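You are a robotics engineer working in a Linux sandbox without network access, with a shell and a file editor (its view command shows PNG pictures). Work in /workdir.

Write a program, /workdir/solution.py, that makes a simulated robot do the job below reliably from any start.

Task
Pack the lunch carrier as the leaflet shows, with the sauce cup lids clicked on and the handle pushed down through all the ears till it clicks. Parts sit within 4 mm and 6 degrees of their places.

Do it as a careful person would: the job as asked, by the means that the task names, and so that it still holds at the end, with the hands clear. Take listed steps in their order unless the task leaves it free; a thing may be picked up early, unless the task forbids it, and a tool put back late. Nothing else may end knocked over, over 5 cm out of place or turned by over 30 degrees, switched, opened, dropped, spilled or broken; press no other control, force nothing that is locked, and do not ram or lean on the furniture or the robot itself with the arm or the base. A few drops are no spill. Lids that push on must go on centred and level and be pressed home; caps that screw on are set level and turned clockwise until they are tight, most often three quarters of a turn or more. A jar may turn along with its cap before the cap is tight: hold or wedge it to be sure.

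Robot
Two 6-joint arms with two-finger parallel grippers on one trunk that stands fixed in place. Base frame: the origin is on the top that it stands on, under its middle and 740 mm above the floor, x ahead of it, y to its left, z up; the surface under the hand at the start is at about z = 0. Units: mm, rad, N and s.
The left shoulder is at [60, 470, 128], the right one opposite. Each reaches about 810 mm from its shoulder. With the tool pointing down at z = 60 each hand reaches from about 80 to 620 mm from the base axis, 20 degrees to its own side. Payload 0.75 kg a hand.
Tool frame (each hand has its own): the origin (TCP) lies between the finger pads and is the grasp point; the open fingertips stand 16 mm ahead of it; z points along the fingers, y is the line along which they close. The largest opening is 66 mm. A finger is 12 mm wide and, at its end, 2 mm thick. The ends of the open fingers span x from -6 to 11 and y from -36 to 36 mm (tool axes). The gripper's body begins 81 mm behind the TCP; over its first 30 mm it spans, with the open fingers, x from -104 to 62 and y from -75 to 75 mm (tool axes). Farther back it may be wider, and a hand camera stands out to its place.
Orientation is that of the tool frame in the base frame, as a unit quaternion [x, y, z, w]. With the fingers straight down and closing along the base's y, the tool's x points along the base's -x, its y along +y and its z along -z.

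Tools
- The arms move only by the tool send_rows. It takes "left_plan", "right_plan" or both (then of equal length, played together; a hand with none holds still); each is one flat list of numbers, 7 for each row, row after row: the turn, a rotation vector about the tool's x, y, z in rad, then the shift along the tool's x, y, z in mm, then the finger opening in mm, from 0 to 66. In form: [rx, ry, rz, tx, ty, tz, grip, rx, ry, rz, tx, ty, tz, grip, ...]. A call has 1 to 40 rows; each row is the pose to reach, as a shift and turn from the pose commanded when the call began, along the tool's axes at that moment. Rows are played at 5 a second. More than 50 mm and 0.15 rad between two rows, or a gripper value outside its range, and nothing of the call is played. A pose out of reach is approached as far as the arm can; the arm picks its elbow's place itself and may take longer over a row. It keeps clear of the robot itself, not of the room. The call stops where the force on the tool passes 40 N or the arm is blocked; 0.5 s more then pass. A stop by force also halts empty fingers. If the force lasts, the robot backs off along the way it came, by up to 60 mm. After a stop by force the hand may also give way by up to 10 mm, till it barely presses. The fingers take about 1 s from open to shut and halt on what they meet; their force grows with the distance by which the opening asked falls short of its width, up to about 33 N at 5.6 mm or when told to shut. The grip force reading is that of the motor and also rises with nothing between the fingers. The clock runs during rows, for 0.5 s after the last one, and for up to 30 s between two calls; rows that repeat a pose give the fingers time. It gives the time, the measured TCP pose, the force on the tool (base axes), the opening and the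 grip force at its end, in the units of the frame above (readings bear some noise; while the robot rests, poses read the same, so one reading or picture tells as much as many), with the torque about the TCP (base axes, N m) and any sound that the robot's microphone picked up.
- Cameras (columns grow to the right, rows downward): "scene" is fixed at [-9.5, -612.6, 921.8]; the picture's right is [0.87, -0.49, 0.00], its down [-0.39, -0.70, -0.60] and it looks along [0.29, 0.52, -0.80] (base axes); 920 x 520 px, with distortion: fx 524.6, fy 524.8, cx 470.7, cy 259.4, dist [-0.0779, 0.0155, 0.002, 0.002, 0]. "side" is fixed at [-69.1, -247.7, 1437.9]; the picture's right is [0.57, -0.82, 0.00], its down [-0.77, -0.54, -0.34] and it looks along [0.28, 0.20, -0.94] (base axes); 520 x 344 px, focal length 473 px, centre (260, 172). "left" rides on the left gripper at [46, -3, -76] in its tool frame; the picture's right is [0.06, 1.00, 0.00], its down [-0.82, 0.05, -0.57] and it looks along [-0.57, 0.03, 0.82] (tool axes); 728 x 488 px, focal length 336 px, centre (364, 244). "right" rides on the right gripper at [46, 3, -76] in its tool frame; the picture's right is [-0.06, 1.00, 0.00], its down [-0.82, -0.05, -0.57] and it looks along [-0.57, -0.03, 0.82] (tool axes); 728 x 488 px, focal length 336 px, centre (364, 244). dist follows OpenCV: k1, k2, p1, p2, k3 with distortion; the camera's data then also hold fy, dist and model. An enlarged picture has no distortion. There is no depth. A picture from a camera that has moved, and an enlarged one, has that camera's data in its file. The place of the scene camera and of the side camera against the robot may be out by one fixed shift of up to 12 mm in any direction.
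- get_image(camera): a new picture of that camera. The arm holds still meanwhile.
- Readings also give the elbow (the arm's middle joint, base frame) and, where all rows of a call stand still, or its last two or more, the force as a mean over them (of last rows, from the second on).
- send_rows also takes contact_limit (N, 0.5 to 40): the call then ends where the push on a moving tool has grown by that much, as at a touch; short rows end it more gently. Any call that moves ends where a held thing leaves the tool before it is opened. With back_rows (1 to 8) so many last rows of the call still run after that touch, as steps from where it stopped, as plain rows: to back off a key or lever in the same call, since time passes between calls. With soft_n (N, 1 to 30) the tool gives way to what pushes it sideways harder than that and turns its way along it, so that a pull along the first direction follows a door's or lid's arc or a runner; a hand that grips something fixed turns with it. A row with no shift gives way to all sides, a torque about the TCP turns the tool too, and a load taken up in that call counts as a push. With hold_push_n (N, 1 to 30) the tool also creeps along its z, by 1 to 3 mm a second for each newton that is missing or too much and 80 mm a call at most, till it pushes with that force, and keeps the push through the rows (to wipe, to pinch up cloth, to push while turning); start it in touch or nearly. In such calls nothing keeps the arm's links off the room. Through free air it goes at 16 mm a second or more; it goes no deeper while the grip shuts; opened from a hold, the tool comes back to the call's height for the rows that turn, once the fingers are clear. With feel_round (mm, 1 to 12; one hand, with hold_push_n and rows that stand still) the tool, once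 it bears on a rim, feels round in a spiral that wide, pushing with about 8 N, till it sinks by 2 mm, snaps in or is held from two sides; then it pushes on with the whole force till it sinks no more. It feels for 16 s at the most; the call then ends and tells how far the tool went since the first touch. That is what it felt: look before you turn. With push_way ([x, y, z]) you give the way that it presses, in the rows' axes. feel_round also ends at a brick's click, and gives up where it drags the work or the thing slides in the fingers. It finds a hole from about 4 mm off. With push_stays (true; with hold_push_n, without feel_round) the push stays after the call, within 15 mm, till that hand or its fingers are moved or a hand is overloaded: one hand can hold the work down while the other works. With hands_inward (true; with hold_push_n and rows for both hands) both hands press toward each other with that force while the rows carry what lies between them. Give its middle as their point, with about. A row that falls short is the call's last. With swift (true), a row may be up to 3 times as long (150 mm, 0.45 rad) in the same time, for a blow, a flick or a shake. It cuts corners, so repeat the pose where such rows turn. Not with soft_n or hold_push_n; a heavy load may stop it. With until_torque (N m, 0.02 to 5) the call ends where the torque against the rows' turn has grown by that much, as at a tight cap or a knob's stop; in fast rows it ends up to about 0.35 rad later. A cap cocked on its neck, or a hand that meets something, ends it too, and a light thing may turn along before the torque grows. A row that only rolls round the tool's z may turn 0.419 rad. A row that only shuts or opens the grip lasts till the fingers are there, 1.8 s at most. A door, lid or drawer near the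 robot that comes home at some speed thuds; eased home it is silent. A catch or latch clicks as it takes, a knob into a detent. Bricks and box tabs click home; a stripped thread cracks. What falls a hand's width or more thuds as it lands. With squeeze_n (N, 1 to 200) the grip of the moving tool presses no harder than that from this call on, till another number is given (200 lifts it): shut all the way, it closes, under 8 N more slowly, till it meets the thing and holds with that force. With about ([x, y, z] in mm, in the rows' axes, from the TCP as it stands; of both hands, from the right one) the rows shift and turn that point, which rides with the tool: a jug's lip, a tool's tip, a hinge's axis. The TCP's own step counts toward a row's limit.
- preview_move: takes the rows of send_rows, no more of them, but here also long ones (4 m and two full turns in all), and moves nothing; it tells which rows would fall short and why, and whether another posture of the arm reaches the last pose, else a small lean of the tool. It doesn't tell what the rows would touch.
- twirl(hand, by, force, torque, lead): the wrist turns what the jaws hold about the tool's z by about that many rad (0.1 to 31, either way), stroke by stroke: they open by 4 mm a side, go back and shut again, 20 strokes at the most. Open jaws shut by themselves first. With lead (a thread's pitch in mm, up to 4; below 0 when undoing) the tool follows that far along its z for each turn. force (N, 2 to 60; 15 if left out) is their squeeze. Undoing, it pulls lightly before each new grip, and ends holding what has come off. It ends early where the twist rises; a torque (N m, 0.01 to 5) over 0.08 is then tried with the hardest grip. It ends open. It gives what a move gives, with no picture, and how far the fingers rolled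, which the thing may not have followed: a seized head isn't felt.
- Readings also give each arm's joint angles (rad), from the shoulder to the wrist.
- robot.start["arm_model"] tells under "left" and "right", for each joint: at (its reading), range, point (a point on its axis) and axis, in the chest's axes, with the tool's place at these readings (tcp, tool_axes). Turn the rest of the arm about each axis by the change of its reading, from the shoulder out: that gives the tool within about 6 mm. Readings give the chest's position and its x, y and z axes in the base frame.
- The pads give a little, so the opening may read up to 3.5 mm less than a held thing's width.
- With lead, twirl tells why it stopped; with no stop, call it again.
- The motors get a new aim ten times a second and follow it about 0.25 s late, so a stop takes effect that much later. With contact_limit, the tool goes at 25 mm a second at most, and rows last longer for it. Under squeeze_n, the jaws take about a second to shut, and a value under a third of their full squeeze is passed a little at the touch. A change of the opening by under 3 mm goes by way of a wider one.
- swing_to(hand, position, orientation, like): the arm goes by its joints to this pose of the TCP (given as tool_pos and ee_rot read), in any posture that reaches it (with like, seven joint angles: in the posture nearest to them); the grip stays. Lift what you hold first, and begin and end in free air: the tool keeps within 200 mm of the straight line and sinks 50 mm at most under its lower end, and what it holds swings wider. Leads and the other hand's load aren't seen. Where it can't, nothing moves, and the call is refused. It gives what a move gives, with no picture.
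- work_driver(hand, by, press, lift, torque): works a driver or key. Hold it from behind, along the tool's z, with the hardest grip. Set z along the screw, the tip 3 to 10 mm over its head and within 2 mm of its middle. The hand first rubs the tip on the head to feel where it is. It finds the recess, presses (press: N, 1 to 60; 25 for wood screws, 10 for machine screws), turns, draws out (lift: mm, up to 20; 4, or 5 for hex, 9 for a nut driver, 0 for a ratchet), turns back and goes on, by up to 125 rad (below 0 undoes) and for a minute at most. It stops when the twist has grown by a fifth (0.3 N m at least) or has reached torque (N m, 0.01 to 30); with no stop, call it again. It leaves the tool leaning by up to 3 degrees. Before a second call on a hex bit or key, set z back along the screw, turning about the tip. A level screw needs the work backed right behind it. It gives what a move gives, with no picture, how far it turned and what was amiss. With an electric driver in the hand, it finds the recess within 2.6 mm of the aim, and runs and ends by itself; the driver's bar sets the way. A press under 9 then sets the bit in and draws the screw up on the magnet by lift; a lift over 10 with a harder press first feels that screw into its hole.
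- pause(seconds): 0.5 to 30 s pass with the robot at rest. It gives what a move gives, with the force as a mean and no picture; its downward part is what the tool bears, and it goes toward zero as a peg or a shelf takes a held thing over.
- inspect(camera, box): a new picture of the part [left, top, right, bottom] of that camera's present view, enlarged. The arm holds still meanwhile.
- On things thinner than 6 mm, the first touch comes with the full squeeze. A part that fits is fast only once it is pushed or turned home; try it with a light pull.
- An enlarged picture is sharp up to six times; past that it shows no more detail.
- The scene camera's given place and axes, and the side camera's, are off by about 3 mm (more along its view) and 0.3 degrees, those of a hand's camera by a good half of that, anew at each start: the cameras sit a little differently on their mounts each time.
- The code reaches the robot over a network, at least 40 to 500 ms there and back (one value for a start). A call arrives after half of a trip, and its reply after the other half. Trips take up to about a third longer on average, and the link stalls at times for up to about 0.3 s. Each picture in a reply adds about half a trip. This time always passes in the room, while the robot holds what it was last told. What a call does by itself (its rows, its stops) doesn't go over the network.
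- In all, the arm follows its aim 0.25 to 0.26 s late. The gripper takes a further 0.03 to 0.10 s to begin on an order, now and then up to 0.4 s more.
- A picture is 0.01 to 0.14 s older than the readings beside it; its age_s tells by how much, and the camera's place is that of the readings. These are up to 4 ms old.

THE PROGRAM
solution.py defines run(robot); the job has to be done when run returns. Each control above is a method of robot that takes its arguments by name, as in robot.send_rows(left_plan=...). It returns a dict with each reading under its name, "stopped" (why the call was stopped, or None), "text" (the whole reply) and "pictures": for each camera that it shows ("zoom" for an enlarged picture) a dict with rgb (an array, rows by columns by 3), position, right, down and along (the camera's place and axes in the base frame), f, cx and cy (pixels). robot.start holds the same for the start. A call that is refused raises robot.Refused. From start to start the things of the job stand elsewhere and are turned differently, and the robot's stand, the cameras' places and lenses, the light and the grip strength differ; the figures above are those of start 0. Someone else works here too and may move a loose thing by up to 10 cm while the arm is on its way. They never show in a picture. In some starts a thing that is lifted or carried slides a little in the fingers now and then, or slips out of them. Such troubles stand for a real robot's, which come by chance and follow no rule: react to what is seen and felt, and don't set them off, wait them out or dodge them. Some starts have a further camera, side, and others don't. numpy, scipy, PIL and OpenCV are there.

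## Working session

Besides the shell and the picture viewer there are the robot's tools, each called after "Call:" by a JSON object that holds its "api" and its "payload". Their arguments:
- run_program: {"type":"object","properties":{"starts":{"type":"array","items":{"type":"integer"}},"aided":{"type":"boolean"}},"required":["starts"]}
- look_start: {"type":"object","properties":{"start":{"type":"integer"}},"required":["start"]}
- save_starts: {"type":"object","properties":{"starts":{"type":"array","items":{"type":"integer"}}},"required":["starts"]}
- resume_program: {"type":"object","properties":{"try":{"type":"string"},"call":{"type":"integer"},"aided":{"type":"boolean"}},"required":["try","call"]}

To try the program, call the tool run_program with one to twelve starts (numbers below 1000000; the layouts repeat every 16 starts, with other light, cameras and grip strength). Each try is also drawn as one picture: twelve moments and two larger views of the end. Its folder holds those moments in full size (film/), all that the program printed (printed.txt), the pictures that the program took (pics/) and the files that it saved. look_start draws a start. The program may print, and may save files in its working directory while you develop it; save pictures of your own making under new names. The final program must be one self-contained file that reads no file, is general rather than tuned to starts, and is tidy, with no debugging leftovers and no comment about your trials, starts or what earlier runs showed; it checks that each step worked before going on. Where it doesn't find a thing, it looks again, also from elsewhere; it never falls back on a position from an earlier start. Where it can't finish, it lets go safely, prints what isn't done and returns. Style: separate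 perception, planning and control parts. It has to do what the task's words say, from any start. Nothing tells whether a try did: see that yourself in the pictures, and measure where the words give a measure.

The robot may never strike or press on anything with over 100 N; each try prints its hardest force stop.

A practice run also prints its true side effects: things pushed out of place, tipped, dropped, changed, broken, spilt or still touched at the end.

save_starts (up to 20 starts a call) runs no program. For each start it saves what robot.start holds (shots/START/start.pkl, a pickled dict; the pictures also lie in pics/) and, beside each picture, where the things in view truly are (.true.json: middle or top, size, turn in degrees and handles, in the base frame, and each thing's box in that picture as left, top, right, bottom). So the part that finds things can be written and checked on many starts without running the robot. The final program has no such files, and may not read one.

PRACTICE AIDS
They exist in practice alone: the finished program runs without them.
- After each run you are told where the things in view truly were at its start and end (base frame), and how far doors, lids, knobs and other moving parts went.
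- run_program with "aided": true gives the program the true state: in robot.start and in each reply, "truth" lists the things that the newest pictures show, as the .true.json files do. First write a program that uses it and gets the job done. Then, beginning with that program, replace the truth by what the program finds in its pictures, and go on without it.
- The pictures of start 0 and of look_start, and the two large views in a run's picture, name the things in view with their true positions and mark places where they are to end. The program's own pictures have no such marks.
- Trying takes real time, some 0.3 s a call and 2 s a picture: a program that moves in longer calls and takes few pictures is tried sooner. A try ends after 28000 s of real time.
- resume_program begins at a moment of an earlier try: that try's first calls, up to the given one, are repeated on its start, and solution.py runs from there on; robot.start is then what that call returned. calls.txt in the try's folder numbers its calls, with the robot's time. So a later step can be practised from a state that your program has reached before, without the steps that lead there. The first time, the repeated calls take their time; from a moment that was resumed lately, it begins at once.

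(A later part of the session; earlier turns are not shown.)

Call:
{"api": "run_program", "payload": {"starts": [41,42,43,44,45,46,47,48,500001,700002,900003,123460], "aided": true}}

```text
start 41: the program ran to its end; ended at 715 s after 409 calls; force stops 0; side effects: none; picture: runs/025_start41/film.png
truly, at the start (base frame, mm): teal tin middle [225.0, -68.0, 26.0], turned -90.0 degrees; cream tin middle [181.0, 121.0, 26.0], turned -98.0 degrees; yellow tin middle [446.0, 74.0, 26.0], turned -147.0 degrees; tin lid middle [534.0, -383.0, 17.0], turned 112.0 degrees; sauce cup middle [163.0, 253.0, 16.0], turned -60.0 degrees; spring roll middle [293.0, -272.0, 17.0], turned -165.0 degrees; sauce cup middle [318.0, 309.0, 16.0], turned -116.0 degrees; spring roll middle [110.0, -197.0, 13.0], turned -152.0 degrees; sauce cup lid middle [236.0, 401.0, 6.0], turned 123.0 degrees; sauce cup lid middle [445.0, 218.0, 6.0], turned 153.0 degrees; carrier handle middle [427.0, -184.0, 107.0], turned -103.0 degrees; square dish middle [260.0, -229.0, 4.0], turned -81.0 degrees; handle holder middle [429.0, -185.0, 25.0], turned -103.0 degrees; leaflet middle [676.0, 158.0, 133.0], turned -89.0 degrees
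truly, at the end (base frame, mm): teal tin middle [242.0, -18.0, 26.0], turned 158.0 degrees; cream tin middle [242.0, -19.0, 72.0], turned -22.0 degrees; yellow tin middle [243.0, -20.0, 118.0], turned 159.0 degrees; tin lid middle [243.0, -20.0, 155.0], turned 166.0 degrees; sauce cup middle [231.0, -44.0, 23.0], turned 67.0 degrees; spring roll middle [234.0, -42.0, 66.0], turned -21.0 degrees; sauce cup middle [252.0, 8.0, 23.0], turned 159.0 degrees; spring roll middle [251.0, 1.0, 66.0], turned 157.0 degrees; sauce cup lid middle [231.0, -44.0, 36.0], turned -154.0 degrees; sauce cup lid middle [252.0, 8.0, 36.0], turned 135.0 degrees; carrier handle middle [242.0, -18.0, 117.0], turned -21.0 degrees; square dish middle [260.0, -230.0, 4.0], turned -81.0 degrees; handle holder middle [428.0, -185.0, 25.0], turned -104.0 degrees
sur 1 2 3 4 5 6 7 8 9 10 11 | calls 409 real 1138

start 42: the program ran to its end; ended at 762 s after 431 calls; force stops 0; side effects: none; picture: runs/025_start42/film.png
truly, at the start (base frame, mm): teal tin middle [281.0, -92.0, 26.0], turned -88.0 degrees; cream tin middle [248.0, 104.0, 26.0], turned -73.0 degrees; yellow tin middle [462.0, 57.0, 26.0], turned -98.0 degrees; tin lid middle [415.0, -412.0, 17.0], turned -140.0 degrees; sauce cup middle [413.0, 385.0, 16.0], turned -165.0 degrees; spring roll middle [147.0, -240.0, 13.0], turned 104.0 degrees; sauce cup middle [266.0, 434.0, 16.0], turned -130.0 degrees; spring roll middle [123.0, -130.0, 13.0], turned -102.0 degrees; sauce cup lid middle [480.0, 251.0, 6.0], turned 153.0 degrees; sauce cup lid middle [355.0, 265.0, 6.0], turned -27.0 degrees; carrier handle middle [422.0, -169.0, 107.0], turned -75.0 degrees; square dish middle [257.0, -245.0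, 4.0], turned -90.0 degrees; handle holder middle [424.0, -168.0, 25.0], turned -75.0 degrees; leaflet middle [662.0, 158.0, 133.0], turned -92.0 degrees
truly, at the end (base frame, mm): teal tin middle [193.0, -31.0, 26.0], turned -18.0 degrees; cream tin middle [193.0, -32.0, 72.0], turned -18.0 degrees; yellow tin middle [192.0, -33.0, 118.0], turned 162.0 degrees; tin lid middle [192.0, -31.0, 155.0], turned -83.0 degrees; sauce cup middle [185.0, -58.0, 23.0], turned 103.0 degrees; spring roll middle [184.0, -55.0, 66.0], turned 161.0 degrees; sauce cup middle [202.0, -5.0, 23.0], turned 138.0 degrees; spring roll middle [200.0, -11.0, 66.0], turned -19.0 degrees; sauce cup lid middle [202.0, -5.0, 36.0], turned 91.0 degrees; sauce cup lid middle [185.0, -58.0, 36.0], turned -105.0 degrees; carrier handle middle [193.0, -31.0, 117.0], turned -18.0 degrees; square dish middle [257.0, -245.0, 4.0], turned -90.0 degrees; handle holder middle [422.0, -169.0, 25.0], turned -75.0 degrees
sur 1 2 3 4 5 6 7 7 8 9 10 11 | calls 431 real 1189

start 43: the program ran to its end; ended at 760 s after 395 calls; force stops 0; side effects: none; picture: runs/025_start43/film.png
truly, at the start (base frame, mm): teal tin middle [224.0, -47.0, 26.0], turned 86.0 degrees; cream tin middle [125.0, 151.0, 26.0], turned 38.0 degrees; yellow tin middle [433.0, 53.0, 26.0], turned -95.0 degrees; tin lid middle [384.0, -466.0, 17.0], turned 59.0 degrees; sauce cup middle [308.0, 148.0, 16.0], turned 49.0 degrees; spring roll middle [110.0, -262.0, 13.0], turned -19.0 degrees; sauce cup middle [286.0, 415.0, 16.0], turned 162.0 degrees; spring roll middle [257.0, -235.0, 17.0], turned 162.0 degrees; sauce cup lid middle [141.0, 327.0, 6.0], turned 55.0 degrees; sauce cup lid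 middle [428.0, 277.0, 6.0], turned 45.0 degrees; carrier handle middle [457.0, -171.0, 107.0], turned -95.0 degrees; square dish middle [274.0, -265.0, 4.0], turned -69.0 degrees; leaflet middle [655.0, 118.0, 133.0], turned -95.0 degrees
truly, at the end (base frame, mm): teal tin middle [202.0, -1.0, 26.0], turned -17.0 degrees; cream tin middle [202.0, -1.0, 72.0], turned -18.0 degrees; yellow tin middle [201.0, -2.0, 118.0], turned 163.0 degrees; tin lid middle [201.0, -1.0, 155.0], turned 132.0 degrees; sauce cup middle [210.0, 26.0, 23.0], turned -13.0 degrees; spring roll middle [196.0, -24.0, 66.0], turned 162.0 degrees; sauce cup middle [195.0, -27.0, 23.0], turned 73.0 degrees; spring roll middle [210.0, 23.0, 66.0], turned 162.0 degrees; sauce cup lid middle [195.0, -27.0, 36.0], turned 8.0 degrees; sauce cup lid middle [210.0, 26.0, 36.0], turned -31.0 degrees; carrier handle middle [202.0, -1.0, 117.0], turned -17.0 degrees; square dish middle [274.0, -265.0, 4.0], turned -69.0 degrees; handle holder middle [459.0, -171.0, 25.0], turned -95.0 degrees
Trying again: stopped in row 14 (left hand): the held thing left the tool; the commanded pose is now the measured one
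sur 1 2 3 rec 4 5 6 7 8 9 10 11 | calls 395 real 1140

start 44: the program ran to its end; ended at 1010 s after 492 calls; force stops 0; side effects: none; picture: runs/025_start44/film.png
truly, at the start (base frame, mm): teal tin middle [206.0, -64.0, 26.0], turned 8.0 degrees; cream tin middle [180.0, 123.0, 26.0], turned -66.0 degrees; yellow tin middle [440.0, 52.0, 26.0], turned 21.0 degrees; tin lid middle [427.0, -458.0, 17.0], turned -146.0 degrees; sauce cup middle [327.0, 256.0, 16.0], turned 176.0 degrees; spring roll middle [259.0, -276.0, 17.0], turned 82.0 degrees; sauce cup middle [125.0, 254.0, 16.0], turned 179.0 degrees; spring roll middle [251.0, -404.0, 13.0], turned 158.0 degrees; sauce cup lid middle [409.0, 295.0, 6.0], turned -72.0 degrees; sauce cup lid middle [300.0, 405.0, 6.0], turned 91.0 degrees; carrier handle middle [411.0, -172.0, 107.0], turned -69.0 degrees; square dish middle [226.0, -262.0, 4.0], turned -96.0 degrees; handle holder middle [413.0, -171.0, 25.0], turned -69.0 degrees; leaflet middle [667.0, 82.0, 133.0], turned -91.0 degrees
truly, at the end (base frame, mm): teal tin middle [200.0, -36.0, 26.0], turned 162.0 degrees; cream tin middle [200.0, -37.0, 72.0], turned -18.0 degrees; yellow tin middle [200.0, -38.0, 118.0], turned -17.0 degrees; tin lid middle [202.0, -38.0, 155.0], turned -75.0 degrees; sauce cup middle [192.0, -63.0, 23.0], turned 83.0 degrees; spring roll middle [192.0, -61.0, 66.0], turned 161.0 degrees; sauce cup middle [208.0, -9.0, 23.0], turned 146.0 degrees; spring roll middle [207.0, -15.0, 66.0], turned 163.0 degrees; sauce cup lid middle [192.0, -63.0, 36.0], turned -142.0 degrees; sauce cup lid middle [208.0, -9.0, 36.0], turned -1.0 degrees; carrier handle middle [200.0, -36.0, 117.0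], turned -17.0 degrees; square dish middle [226.0, -262.0, 4.0], turned -96.0 degrees; handle holder middle [412.0, -172.0, 25.0], turned -69.0 degrees
Trying again: stopped in row 11 (right hand): the held thing left the tool; the commanded pose is now the measured one
sur 1 2 3 4 5 6 7 rec sur 7 7 8 9 10 11 | calls 492 real 1544

start 45: the program ran to its end; ended at 717 s after 409 calls; force stops 0; side effects: none; picture: runs/025_start45/film.png
truly, at the start (base frame, mm): teal tin middle [230.0, -63.0, 26.0], turned 143.0 degrees; cream tin middle [293.0, 119.0, 26.0], turned 96.0 degrees; yellow tin middle [453.0, 68.0, 26.0], turned -104.0 degrees; tin lid middle [522.0, -352.0, 17.0], turned -52.0 degrees; sauce cup middle [283.0, 382.0, 16.0], turned -135.0 degrees; spring roll middle [57.0, -104.0, 13.0], turned 44.0 degrees; sauce cup middle [325.0, 237.0, 16.0], turned -6.0 degrees; spring roll middle [382.0, -359.0, 13.0], turned 74.0 degrees; sauce cup lid middle [433.0, 391.0, 6.0], turned 147.0 degrees; sauce cup lid middle [73.0, 257.0, 6.0], turned 23.0 degrees; carrier handle middle [438.0, -151.0, 107.0], turned -82.0 degrees; square dish middle [257.0, -245.0, 4.0], turned -90.0 degrees; leaflet middle [651.0, 231.0, 133.0], turned -87.0 degrees
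truly, at the end (base frame, mm): teal tin middle [201.0, -21.0, 26.0], turned 164.0 degrees; cream tin middle [202.0, -22.0, 72.0], turned 164.0 degrees; yellow tin middle [202.0, -22.0, 118.0], turned 165.0 degrees; tin lid middle [202.0, -21.0, 155.0], turned 9.0 degrees; sauce cup middle [207.0, 6.0, 23.0], turned 133.0 degrees; spring roll middle [195.0, -45.0, 66.0], turned 164.0 degrees; sauce cup middle [192.0, -47.0, 23.0], turned 7.0 degrees; spring roll middle [208.0, 3.0, 66.0], turned 164.0 degrees; sauce cup lid middle [192.0, -47.0, 36.0], turned 56.0 degrees; sauce cup lid middle [207.0, 6.0, 36.0], turned 6.0 degrees; carrier handle middle [201.0, -21.0, 117.0], turned -15.0 degrees; square dish middle [257.0, -245.0, 4.0], turned -90.0 degrees; handle holder middle [439.0, -151.0, 25.0], turned -82.0 degrees
sur 1 2 3 4 5 6 7 8 9 10 11 | calls 409 real 1161

start 46: the program ran to its end; ended at 685 s after 384 calls; force stops 0; side effects: none; picture: runs/025_start46/film.png
truly, at the start (base frame, mm): teal tin middle [227.0, -20.0, 26.0], turned 20.0 degrees; cream tin middle [171.0, 169.0, 26.0], turned -63.0 degrees; yellow tin middle [436.0, 87.0, 26.0], turned 157.0 degrees; tin lid middle [508.0, -342.0, 17.0], turned 11.0 degrees; sauce cup middle [386.0, 290.0, 16.0], turned 111.0 degrees; spring roll middle [90.0, -166.0, 13.0], turned -29.0 degrees; sauce cup middle [314.0, 219.0, 16.0], turned -99.0 degrees; spring roll middle [73.0, -243.0, 13.0], turned -171.0 degrees; sauce cup lid middle [298.0, 330.0, 6.0], turned 57.0 degrees; sauce cup lid middle [472.0, 259.0, 6.0], turned -13.0 degrees; carrier handle middle [457.0, -109.0, 107.0], turned -98.0 degrees; leaflet middle [658.0, 235.0, 133.0], turned -95.0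 degrees; square dish middle [257.0, -195.0, 4.0], turned -90.0 degrees
truly, at the end (base frame, mm): teal tin middle [200.0, -3.0, 26.0], turned -17.0 degrees; cream tin middle [200.0, -1.0, 72.0], turned -17.0 degrees; yellow tin middle [199.0, -1.0, 118.0], turned 163.0 degrees; tin lid middle [198.0, 0.0, 155.0], turned 69.0 degrees; sauce cup middle [209.0, 25.0, 23.0], turned 3.0 degrees; spring roll middle [206.0, 22.0, 66.0], turned 162.0 degrees; sauce cup middle [190.0, -30.0, 23.0], turned 168.0 degrees; spring roll middle [194.0, -24.0, 66.0], turned 163.0 degrees; sauce cup lid middle [209.0, 25.0, 36.0], turned -20.0 degrees; sauce cup lid middle [190.0, -30.0, 36.0], turned -75.0 degrees; carrier handle middle [200.0, -3.0, 117.0], turned -17.0 degrees; square dish middle [257.0, -195.0, 4.0], turned -90.0 degrees
sur 1 2 3 4 5 6 7 8 9 10 11 | calls 384 real 1032

start 47: the program ran to its end; ended at 791 s after 391 calls; force stops 0; side effects: none; picture: runs/025_start47/film.png
truly, at the start (base frame, mm): teal tin middle [220.0, 35.0, 26.0], turned -42.0 degrees; cream tin middle [221.0, 222.0, 26.0], turned 82.0 degrees; yellow tin middle [423.0, 127.0, 26.0], turned 171.0 degrees; tin lid middle [463.0, -246.0, 17.0], turned 7.0 degrees; sauce cup middle [291.0, 454.0, 16.0], turned 11.0 degrees; spring roll middle [182.0, -233.0, 13.0], turned 1.0 degrees; sauce cup middle [392.0, 338.0, 16.0], turned 88.0 degrees; spring roll middle [319.0, -287.0, 13.0], turned -8.0 degrees; sauce cup lid middle [418.0, 430.0, 6.0], turned 157.0 degrees; sauce cup lid middle [110.0, 309.0, 6.0], turned 92.0 degrees; carrier handle middle [423.0, -66.0, 107.0], turned -77.0 degrees; leaflet middle [638.0, 190.0, 133.0], turned -84.0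 degrees
truly, at the end (base frame, mm): teal tin middle [194.0, -16.0, 26.0], turned -16.0 degrees; cream tin middle [193.0, -17.0, 72.0], turned 163.0 degrees; yellow tin middle [193.0, -17.0, 118.0], turned 163.0 degrees; tin lid middle [193.0, -16.0, 155.0], turned 65.0 degrees; sauce cup middle [186.0, -43.0, 23.0], turned -95.0 degrees; spring roll middle [186.0, -39.0, 66.0], turned 162.0 degrees; sauce cup middle [202.0, 11.0, 23.0], turned 42.0 degrees; spring roll middle [201.0, 7.0, 66.0], turned 162.0 degrees; sauce cup lid middle [202.0, 11.0, 36.0], turned 51.0 degrees; sauce cup lid middle [186.0, -43.0, 36.0], turned 60.0 degrees; carrier handle middle [194.0, -16.0, 117.0], turned -17.0 degrees; square dish middle [257.0, -145.0, 4.0], turned -90.0 degrees
sur 1 2 3 4 5 6 7 8 9 10 11 | calls 391 real 1164

start 48: the program ran to its end; ended at 823 s after 458 calls; force stops 0; side effects: none; picture: runs/025_start48/film.png
truly, at the start (base frame, mm): teal tin middle [260.0, -72.0, 26.0], turned -88.0 degrees; cream tin middle [165.0, 95.0, 26.0], turned -6.0 degrees; yellow tin middle [456.0, 54.0, 26.0], turned 3.0 degrees; tin lid middle [348.0, -469.0, 17.0], turned 148.0 degrees; sauce cup middle [366.0, 218.0, 16.0], turned -105.0 degrees; spring roll middle [118.0, -153.0, 13.0], turned -95.0 degrees; sauce cup middle [269.0, 288.0, 16.0], turned -45.0 degrees; spring roll middle [353.0, -212.0, 13.0], turned -100.0 degrees; sauce cup lid middle [400.0, 394.0, 6.0], turned 11.0 degrees; sauce cup lid middle [497.0, 193.0, 6.0], turned 117.0 degrees; carrier handle middle [446.0, -195.0, 107.0], turned -82.0 degrees; square dish middle [257.0, -245.0, 4.0], turned -90.0 degrees; leaflet middle [665.0, 182.0, 133.0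], turned -87.0 degrees; handle holder middle [449.0, -195.0, 25.0], turned -82.0 degrees
truly, at the end (base frame, mm): teal tin middle [259.0, -17.0, 26.0], turned -25.0 degrees; cream tin middle [259.0, -18.0, 72.0], turned -24.0 degrees; yellow tin middle [259.0, -18.0, 118.0], turned -24.0 degrees; tin lid middle [259.0, -17.0, 155.0], turned -146.0 degrees; sauce cup middle [247.0, -41.0, 23.0], turned -174.0 degrees; spring roll middle [249.0, -41.0, 66.0], turned -24.0 degrees; sauce cup middle [271.0, 8.0, 23.0], turned -114.0 degrees; spring roll middle [270.0, 4.0, 66.0], turned -25.0 degrees; sauce cup lid middle [247.0, -41.0, 36.0], turned -89.0 degrees; sauce cup lid middle [271.0, 8.0, 36.0], turned 93.0 degrees; carrier handle middle [259.0, -17.0, 117.0], turned -24.0 degrees; square dish middle [257.0, -245.0, 4.0], turned -90.0 degrees; handle holder middle [448.0, -195.0, 25.0], turned -82.0 degrees
sur 1 2 3 4 5 6 7 7 7 8 9 10 11 | calls 458 real 1315

start 500001: the program ran to its end; ended at 810 s after 417 calls; force stops 0; side effects: none; picture: runs/025_start500001/film.png
truly, at the start (base frame, mm): teal tin middle [278.0, 42.0, 26.0], turned -99.0 degrees; cream tin middle [198.0, 241.0, 26.0], turned 113.0 degrees; yellow tin middle [372.0, 230.0, 26.0], turned 97.0 degrees; tin lid middle [429.0, -245.0, 17.0], turned 5.0 degrees; sauce cup middle [444.0, 401.0, 16.0], turned -25.0 degrees; spring roll middle [176.0, -303.0, 13.0], turned -54.0 degrees; sauce cup middle [516.0, 321.0, 16.0], turned 67.0 degrees; spring roll middle [118.0, -79.0, 13.0], turned 0.0 degrees; sauce cup lid middle [272.0, 392.0, 6.0], turned -132.0 degrees; sauce cup lid middle [407.0, 524.0, 6.0], turned -51.0 degrees; carrier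 handle middle [489.0, -66.0, 107.0], turned -67.0 degrees; leaflet middle [666.0, 274.0, 133.0], turned -88.0 degrees
truly, at the end (base frame, mm): teal tin middle [238.0, -1.0, 26.0], turned -21.0 degrees; cream tin middle [238.0, -1.0, 72.0], turned 160.0 degrees; yellow tin middle [238.0, 0.0, 118.0], turned 161.0 degrees; tin lid middle [238.0, 1.0, 155.0], turned 61.0 degrees; sauce cup middle [247.0, 26.0, 23.0], turned -120.0 degrees; spring roll middle [249.0, 22.0, 66.0], turned 157.0 degrees; sauce cup middle [229.0, -28.0, 23.0], turned 106.0 degrees; spring roll middle [229.0, -23.0, 66.0], turned 160.0 degrees; sauce cup lid middle [247.0, 26.0, 36.0], turned 132.0 degrees; sauce cup lid middle [229.0, -28.0, 36.0], turned -177.0 degrees; carrier handle middle [238.0, -1.0, 117.0], turned -19.0 degrees; square dish middle [257.0, -145.0, 4.0], turned -90.0 degrees
sur 1 2 3 4 5 6 7 7 8 9 10 11 | calls 417 real 1261

start 700002: the program ran to its end; ended at 756 s after 388 calls; force stops 0; side effects: none; picture: runs/025_start700002/film.png
truly, at the start (base frame, mm): teal tin middle [261.0, -38.0, 26.0], turned -94.0 degrees; cream tin middle [95.0, 154.0, 26.0], turned -96.0 degrees; yellow tin middle [467.0, 74.0, 26.0], turned 178.0 degrees; tin lid middle [297.0, -415.0, 17.0], turned -145.0 degrees; sauce cup middle [326.0, 311.0, 16.0], turned 104.0 degrees; spring roll middle [147.0, -329.0, 13.0], turned 26.0 degrees; sauce cup middle [320.0, 142.0, 16.0], turned -54.0 degrees; spring roll middle [127.0, -151.0, 13.0], turned 17.0 degrees; sauce cup lid middle [438.0, 294.0, 6.0], turned -97.0 degrees; sauce cup lid middle [453.0, 193.0, 6.0], turned 42.0 degrees; carrier handle middle [416.0, -135.0, 107.0], turned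 -73.0 degrees; handle holder middle [418.0, -134.0, 25.0], turned -73.0 degrees; square dish middle [257.0, -245.0, 4.0], turned -90.0 degrees
truly, at the end (base frame, mm): teal tin middle [205.0, 4.0, 26.0], turned -17.0 degrees; cream tin middle [205.0, 3.0, 72.0], turned -17.0 degrees; yellow tin middle [206.0, 3.0, 118.0], turned 163.0 degrees; tin lid middle [205.0, 4.0, 155.0], turned -87.0 degrees; sauce cup middle [213.0, 30.0, 23.0], turned 26.0 degrees; spring roll middle [198.0, -21.0, 66.0], turned 162.0 degrees; sauce cup middle [196.0, -23.0, 23.0], turned -102.0 degrees; spring roll middle [210.0, 26.0, 66.0], turned -18.0 degrees; sauce cup lid middle [213.0, 30.0, 36.0], turned -175.0 degrees; sauce cup lid middle [196.0, -23.0, 36.0], turned 10.0 degrees; carrier handle middle [205.0, 4.0, 117.0], turned -17.0 degrees; square dish middle [257.0, -245.0, 4.0], turned -90.0 degrees; handle holder middle [417.0, -135.0, 25.0], turned -73.0 degrees
sur 1 2 3 4 5 6 7 8 9 10 11 | calls 388 real 1121

start 900003: the program ran to its end; ended at 745 s after 401 calls; force stops 0; side effects: none; picture: runs/025_start900003/film.png
truly, at the start (base frame, mm): teal tin middle [288.0, -77.0, 26.0], turned -90.0 degrees; cream tin middle [193.0, 148.0, 26.0], turned -69.0 degrees; yellow tin middle [432.0, 71.0, 26.0], turned -90.0 degrees; tin lid middle [466.0, -377.0, 17.0], turned 33.0 degrees; sauce cup middle [409.0, 285.0, 16.0], turned -136.0 degrees; spring roll middle [215.0, -376.0, 13.0], turned -176.0 degrees; sauce cup middle [327.0, 293.0, 16.0], turned 10.0 degrees; spring roll middle [142.0, -86.0, 13.0], turned 33.0 degrees; sauce cup lid middle [354.0, 199.0, 6.0], turned -111.0 degrees; sauce cup lid middle [233.0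, 338.0, 6.0], turned -139.0 degrees; carrier handle middle [444.0, -175.0, 107.0], turned -82.0 degrees; handle holder middle [447.0, -175.0, 25.0], turned -82.0 degrees; square dish middle [257.0, -245.0, 4.0], turned -90.0 degrees; leaflet middle [638.0, 119.0, 133.0], turned -89.0 degrees
truly, at the end (base frame, mm): teal tin middle [242.0, -6.0, 26.0], turned -21.0 degrees; cream tin middle [241.0, -6.0, 72.0], turned -21.0 degrees; yellow tin middle [241.0, -5.0, 118.0], turned 159.0 degrees; tin lid middle [240.0, -4.0, 155.0], turned 84.0 degrees; sauce cup middle [230.0, -30.0, 23.0], turned 143.0 degrees; spring roll middle [231.0, -27.0, 66.0], turned -22.0 degrees; sauce cup middle [251.0, 19.0, 23.0], turned -80.0 degrees; spring roll middle [249.0, 15.0, 66.0], turned 159.0 degrees; sauce cup lid middle [230.0, -30.0, 36.0], turned -176.0 degrees; sauce cup lid middle [251.0, 19.0, 36.0], turned 139.0 degrees; carrier handle middle [241.0, -6.0, 117.0], turned -21.0 degrees; square dish middle [257.0, -245.0, 4.0], turned -90.0 degrees; handle holder middle [445.0, -175.0, 25.0], turned -82.0 degrees
sur 1 2 3 4 5 6 7 8 9 10 11 | calls 401 real 1125

start 123460: the program ran to its end; ended at 702 s after 404 calls; force stops 0; side effects: none; picture: runs/025_start123460/film.png
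truly, at the start (base frame, mm): teal tin middle [243.0, -42.0, 26.0], turned -76.0 degrees; cream tin middle [219.0, 134.0, 26.0], turned 91.0 degrees; yellow tin middle [426.0, 83.0, 26.0], turned 68.0 degrees; tin lid middle [485.0, -368.0, 17.0], turned -55.0 degrees; sauce cup middle [328.0, 353.0, 16.0], turned 160.0 degrees; spring roll middle [283.0, -377.0, 13.0], turned 29.0 degrees; sauce cup middle [358.0, 279.0, 16.0], turned 91.0 degrees; spring roll middle [303.0, -227.0, 17.0], turned 109.0 degrees; sauce cup lid middle [487.0, 298.0, 6.0], turned -100.0 degrees; sauce cup lid middle [173.0, 264.0, 6.0], turned -145.0 degrees; carrier handle middle [426.0, -125.0, 107.0], turned -113.0 degrees; square dish middle [266.0, -257.0, 4.0], turned -87.0 degrees; leaflet middle [652.0, 253.0, 133.0], turned -87.0 degrees
truly, at the end (base frame, mm): teal tin middle [156.0, -28.0, 26.0], turned 168.0 degrees; cream tin middle [156.0, -28.0, 72.0], turned 169.0 degrees; yellow tin middle [156.0, -28.0, 118.0], turned -10.0 degrees; tin lid middle [156.0, -27.0, 155.0], turned 9.0 degrees; sauce cup middle [151.0, -55.0, 23.0], turned 83.0 degrees; spring roll middle [153.0, -51.0, 66.0], turned -10.0 degrees; spring roll middle [162.0, -5.0, 66.0], turned 170.0 degrees; sauce cup lid middle [161.0, 0.0, 36.0], turned -66.0 degrees; sauce cup lid middle [151.0, -55.0, 36.0], turned 173.0 degrees; carrier handle middle [156.0, -28.0, 117.0], turned -11.0 degrees; square dish middle [266.0, -257.0, 4.0], turned -87.0 degrees
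sur 1 2 3 4 5 6 7 8 9 10 11 | calls 404 real 1082
```

```bash
cd /workdir && python3 dev/judge.py 025 2>&1 | tail -40; ls; cat dev/mk.sh; wc -l src/*
```

```text
025_start123460 OK  3 cup 0.9/0/0 cup 1.0/0/0 lid 1.0/0/0 lid 0.9/0/0 rol 1.7/1/0 rol 1.5/1/0 tin 0.0/1/0 tin 0.0/1/0 lid 1.0/0/0 han 0.0/1/0
025_start41 OK  3 cup 0.5/0/0 cup 0.5/0/0 lid 0.5/0/0 lid 0.5/0/0 rol 1.2/1/0 rol 2.3/1/0 tin 1.0/0/0 tin 1.4/1/0 lid 0.0/0/0 han 0.0/1/0
025_start42 OK  3 cup 0.8/0/0 cup 0.7/0/0 lid 0.7/0/0 lid 0.8/0/0 rol 1.6/1/0 rol 1.9/1/0 tin 1.0/0/0 tin 1.4/0/0 lid 2.0/0/0 han 0.0/0/0
025_start43 OK  3 cup 0.3/0/0 cup 1.4/0/0 lid 1.4/0/0 lid 0.3/0/0 rol 1.4/0/0 rol 1.3/0/0 tin 0.0/1/0 tin 1.4/1/0 lid 1.0/0/0 han 0.0/0/0
025_start44 OK  3 cup 0.8/0/0 cup 0.8/0/0 lid 0.8/0/0 lid 0.8/0/0 rol 1.3/1/0 rol 0.9/1/0 tin 1.0/0/0 tin 1.0/1/0 lid 2.0/0/0 han 0.0/1/0
025_start45 OK  3 cup 1.7/0/0 cup 1.6/0/0 lid 1.6/0/0 lid 1.7/0/0 rol 0.4/0/0 rol 2.0/0/0 tin 1.4/0/0 tin 0.0/1/0 lid 1.0/0/0 han 0.0/1/0
025_start46 OK  3 cup 1.5/0/0 cup 1.8/0/0 lid 1.5/0/0 lid 1.8/0/0 rol 1.0/1/0 rol 1.0/0/0 tin 2.0/0/0 tin 1.0/0/0 lid 1.4/0/0 han 0.0/0/0
025_start47 OK  3 cup 0.3/0/0 cup 0.3/0/0 lid 0.3/0/0 lid 0.3/0/0 rol 1.0/1/0 rol 1.4/1/0 tin 1.4/1/0 tin 0.0/0/0 lid 1.0/0/0 han 0.0/1/0
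025_start48 OK  3 cup 1.4/0/0 cup 0.4/0/0 lid 1.4/0/0 lid 0.4/0/0 rol 1.1/0/0 rol 1.2/1/0 tin 1.0/1/0 tin 0.0/0/0 lid 1.0/0/0 han 0.0/1/0
025_start500001 OK  3 cup 1.3/0/0 cup 1.3/0/0 lid 1.3/0/0 lid 1.3/0/0 rol 2.8/3/0 rol 1.0/0/0 tin 0.0/1/0 tin 1.0/1/0 lid 1.0/0/0 han 0.0/2/0
025_start700002 OK  3 cup 0.8/0/0 cup 0.8/0/0 lid 0.8/0/0 lid 0.8/0/0 rol 1.0/1/0 rol 2.0/1/0 tin 1.0/0/0 tin 1.0/0/0 lid 1.4/0/0 han 0.0/0/0
025_start900003 OK  3 cup 2.9/0/0 cup 1.5/0/0 lid 2.9/0/0 lid 1.5/0/0 rol 2.0/1/0 rol 1.5/0/0 tin 1.0/0/0 tin 1.0/0/0 lid 1.4/0/0 han 1.0/0/0
dev
pics
runs
shots
solution.py
src
src_v1
start0
view
#!/bin/bash
# mk.sh [last step] [run dir] [first step] [extra file]
cd /workdir; cat src/[0-6]*.py dev/harness.py $4 > solution.py
echo "LAST = ${1:-99}" >> solution.py
if [ -n "$2" ] && [ "$2" != "-" ]; then echo "RESUME = ('$2', $3)" >> solution.py; else echo "RESUME = None" >> solution.py; fi
python3 -c "import runpy; runpy.run_path('solution.py')"
   15 src/00_head.py
   10 src/05_sizes.py
  241 src/10_geometry.py
  242 src/20_table.py
  502 src/30_parts.py
  227 src/35_scene.py
  246 src/40_plan.py
  221 src/50_control.py
  350 src/60_job.py
 2054 total
```

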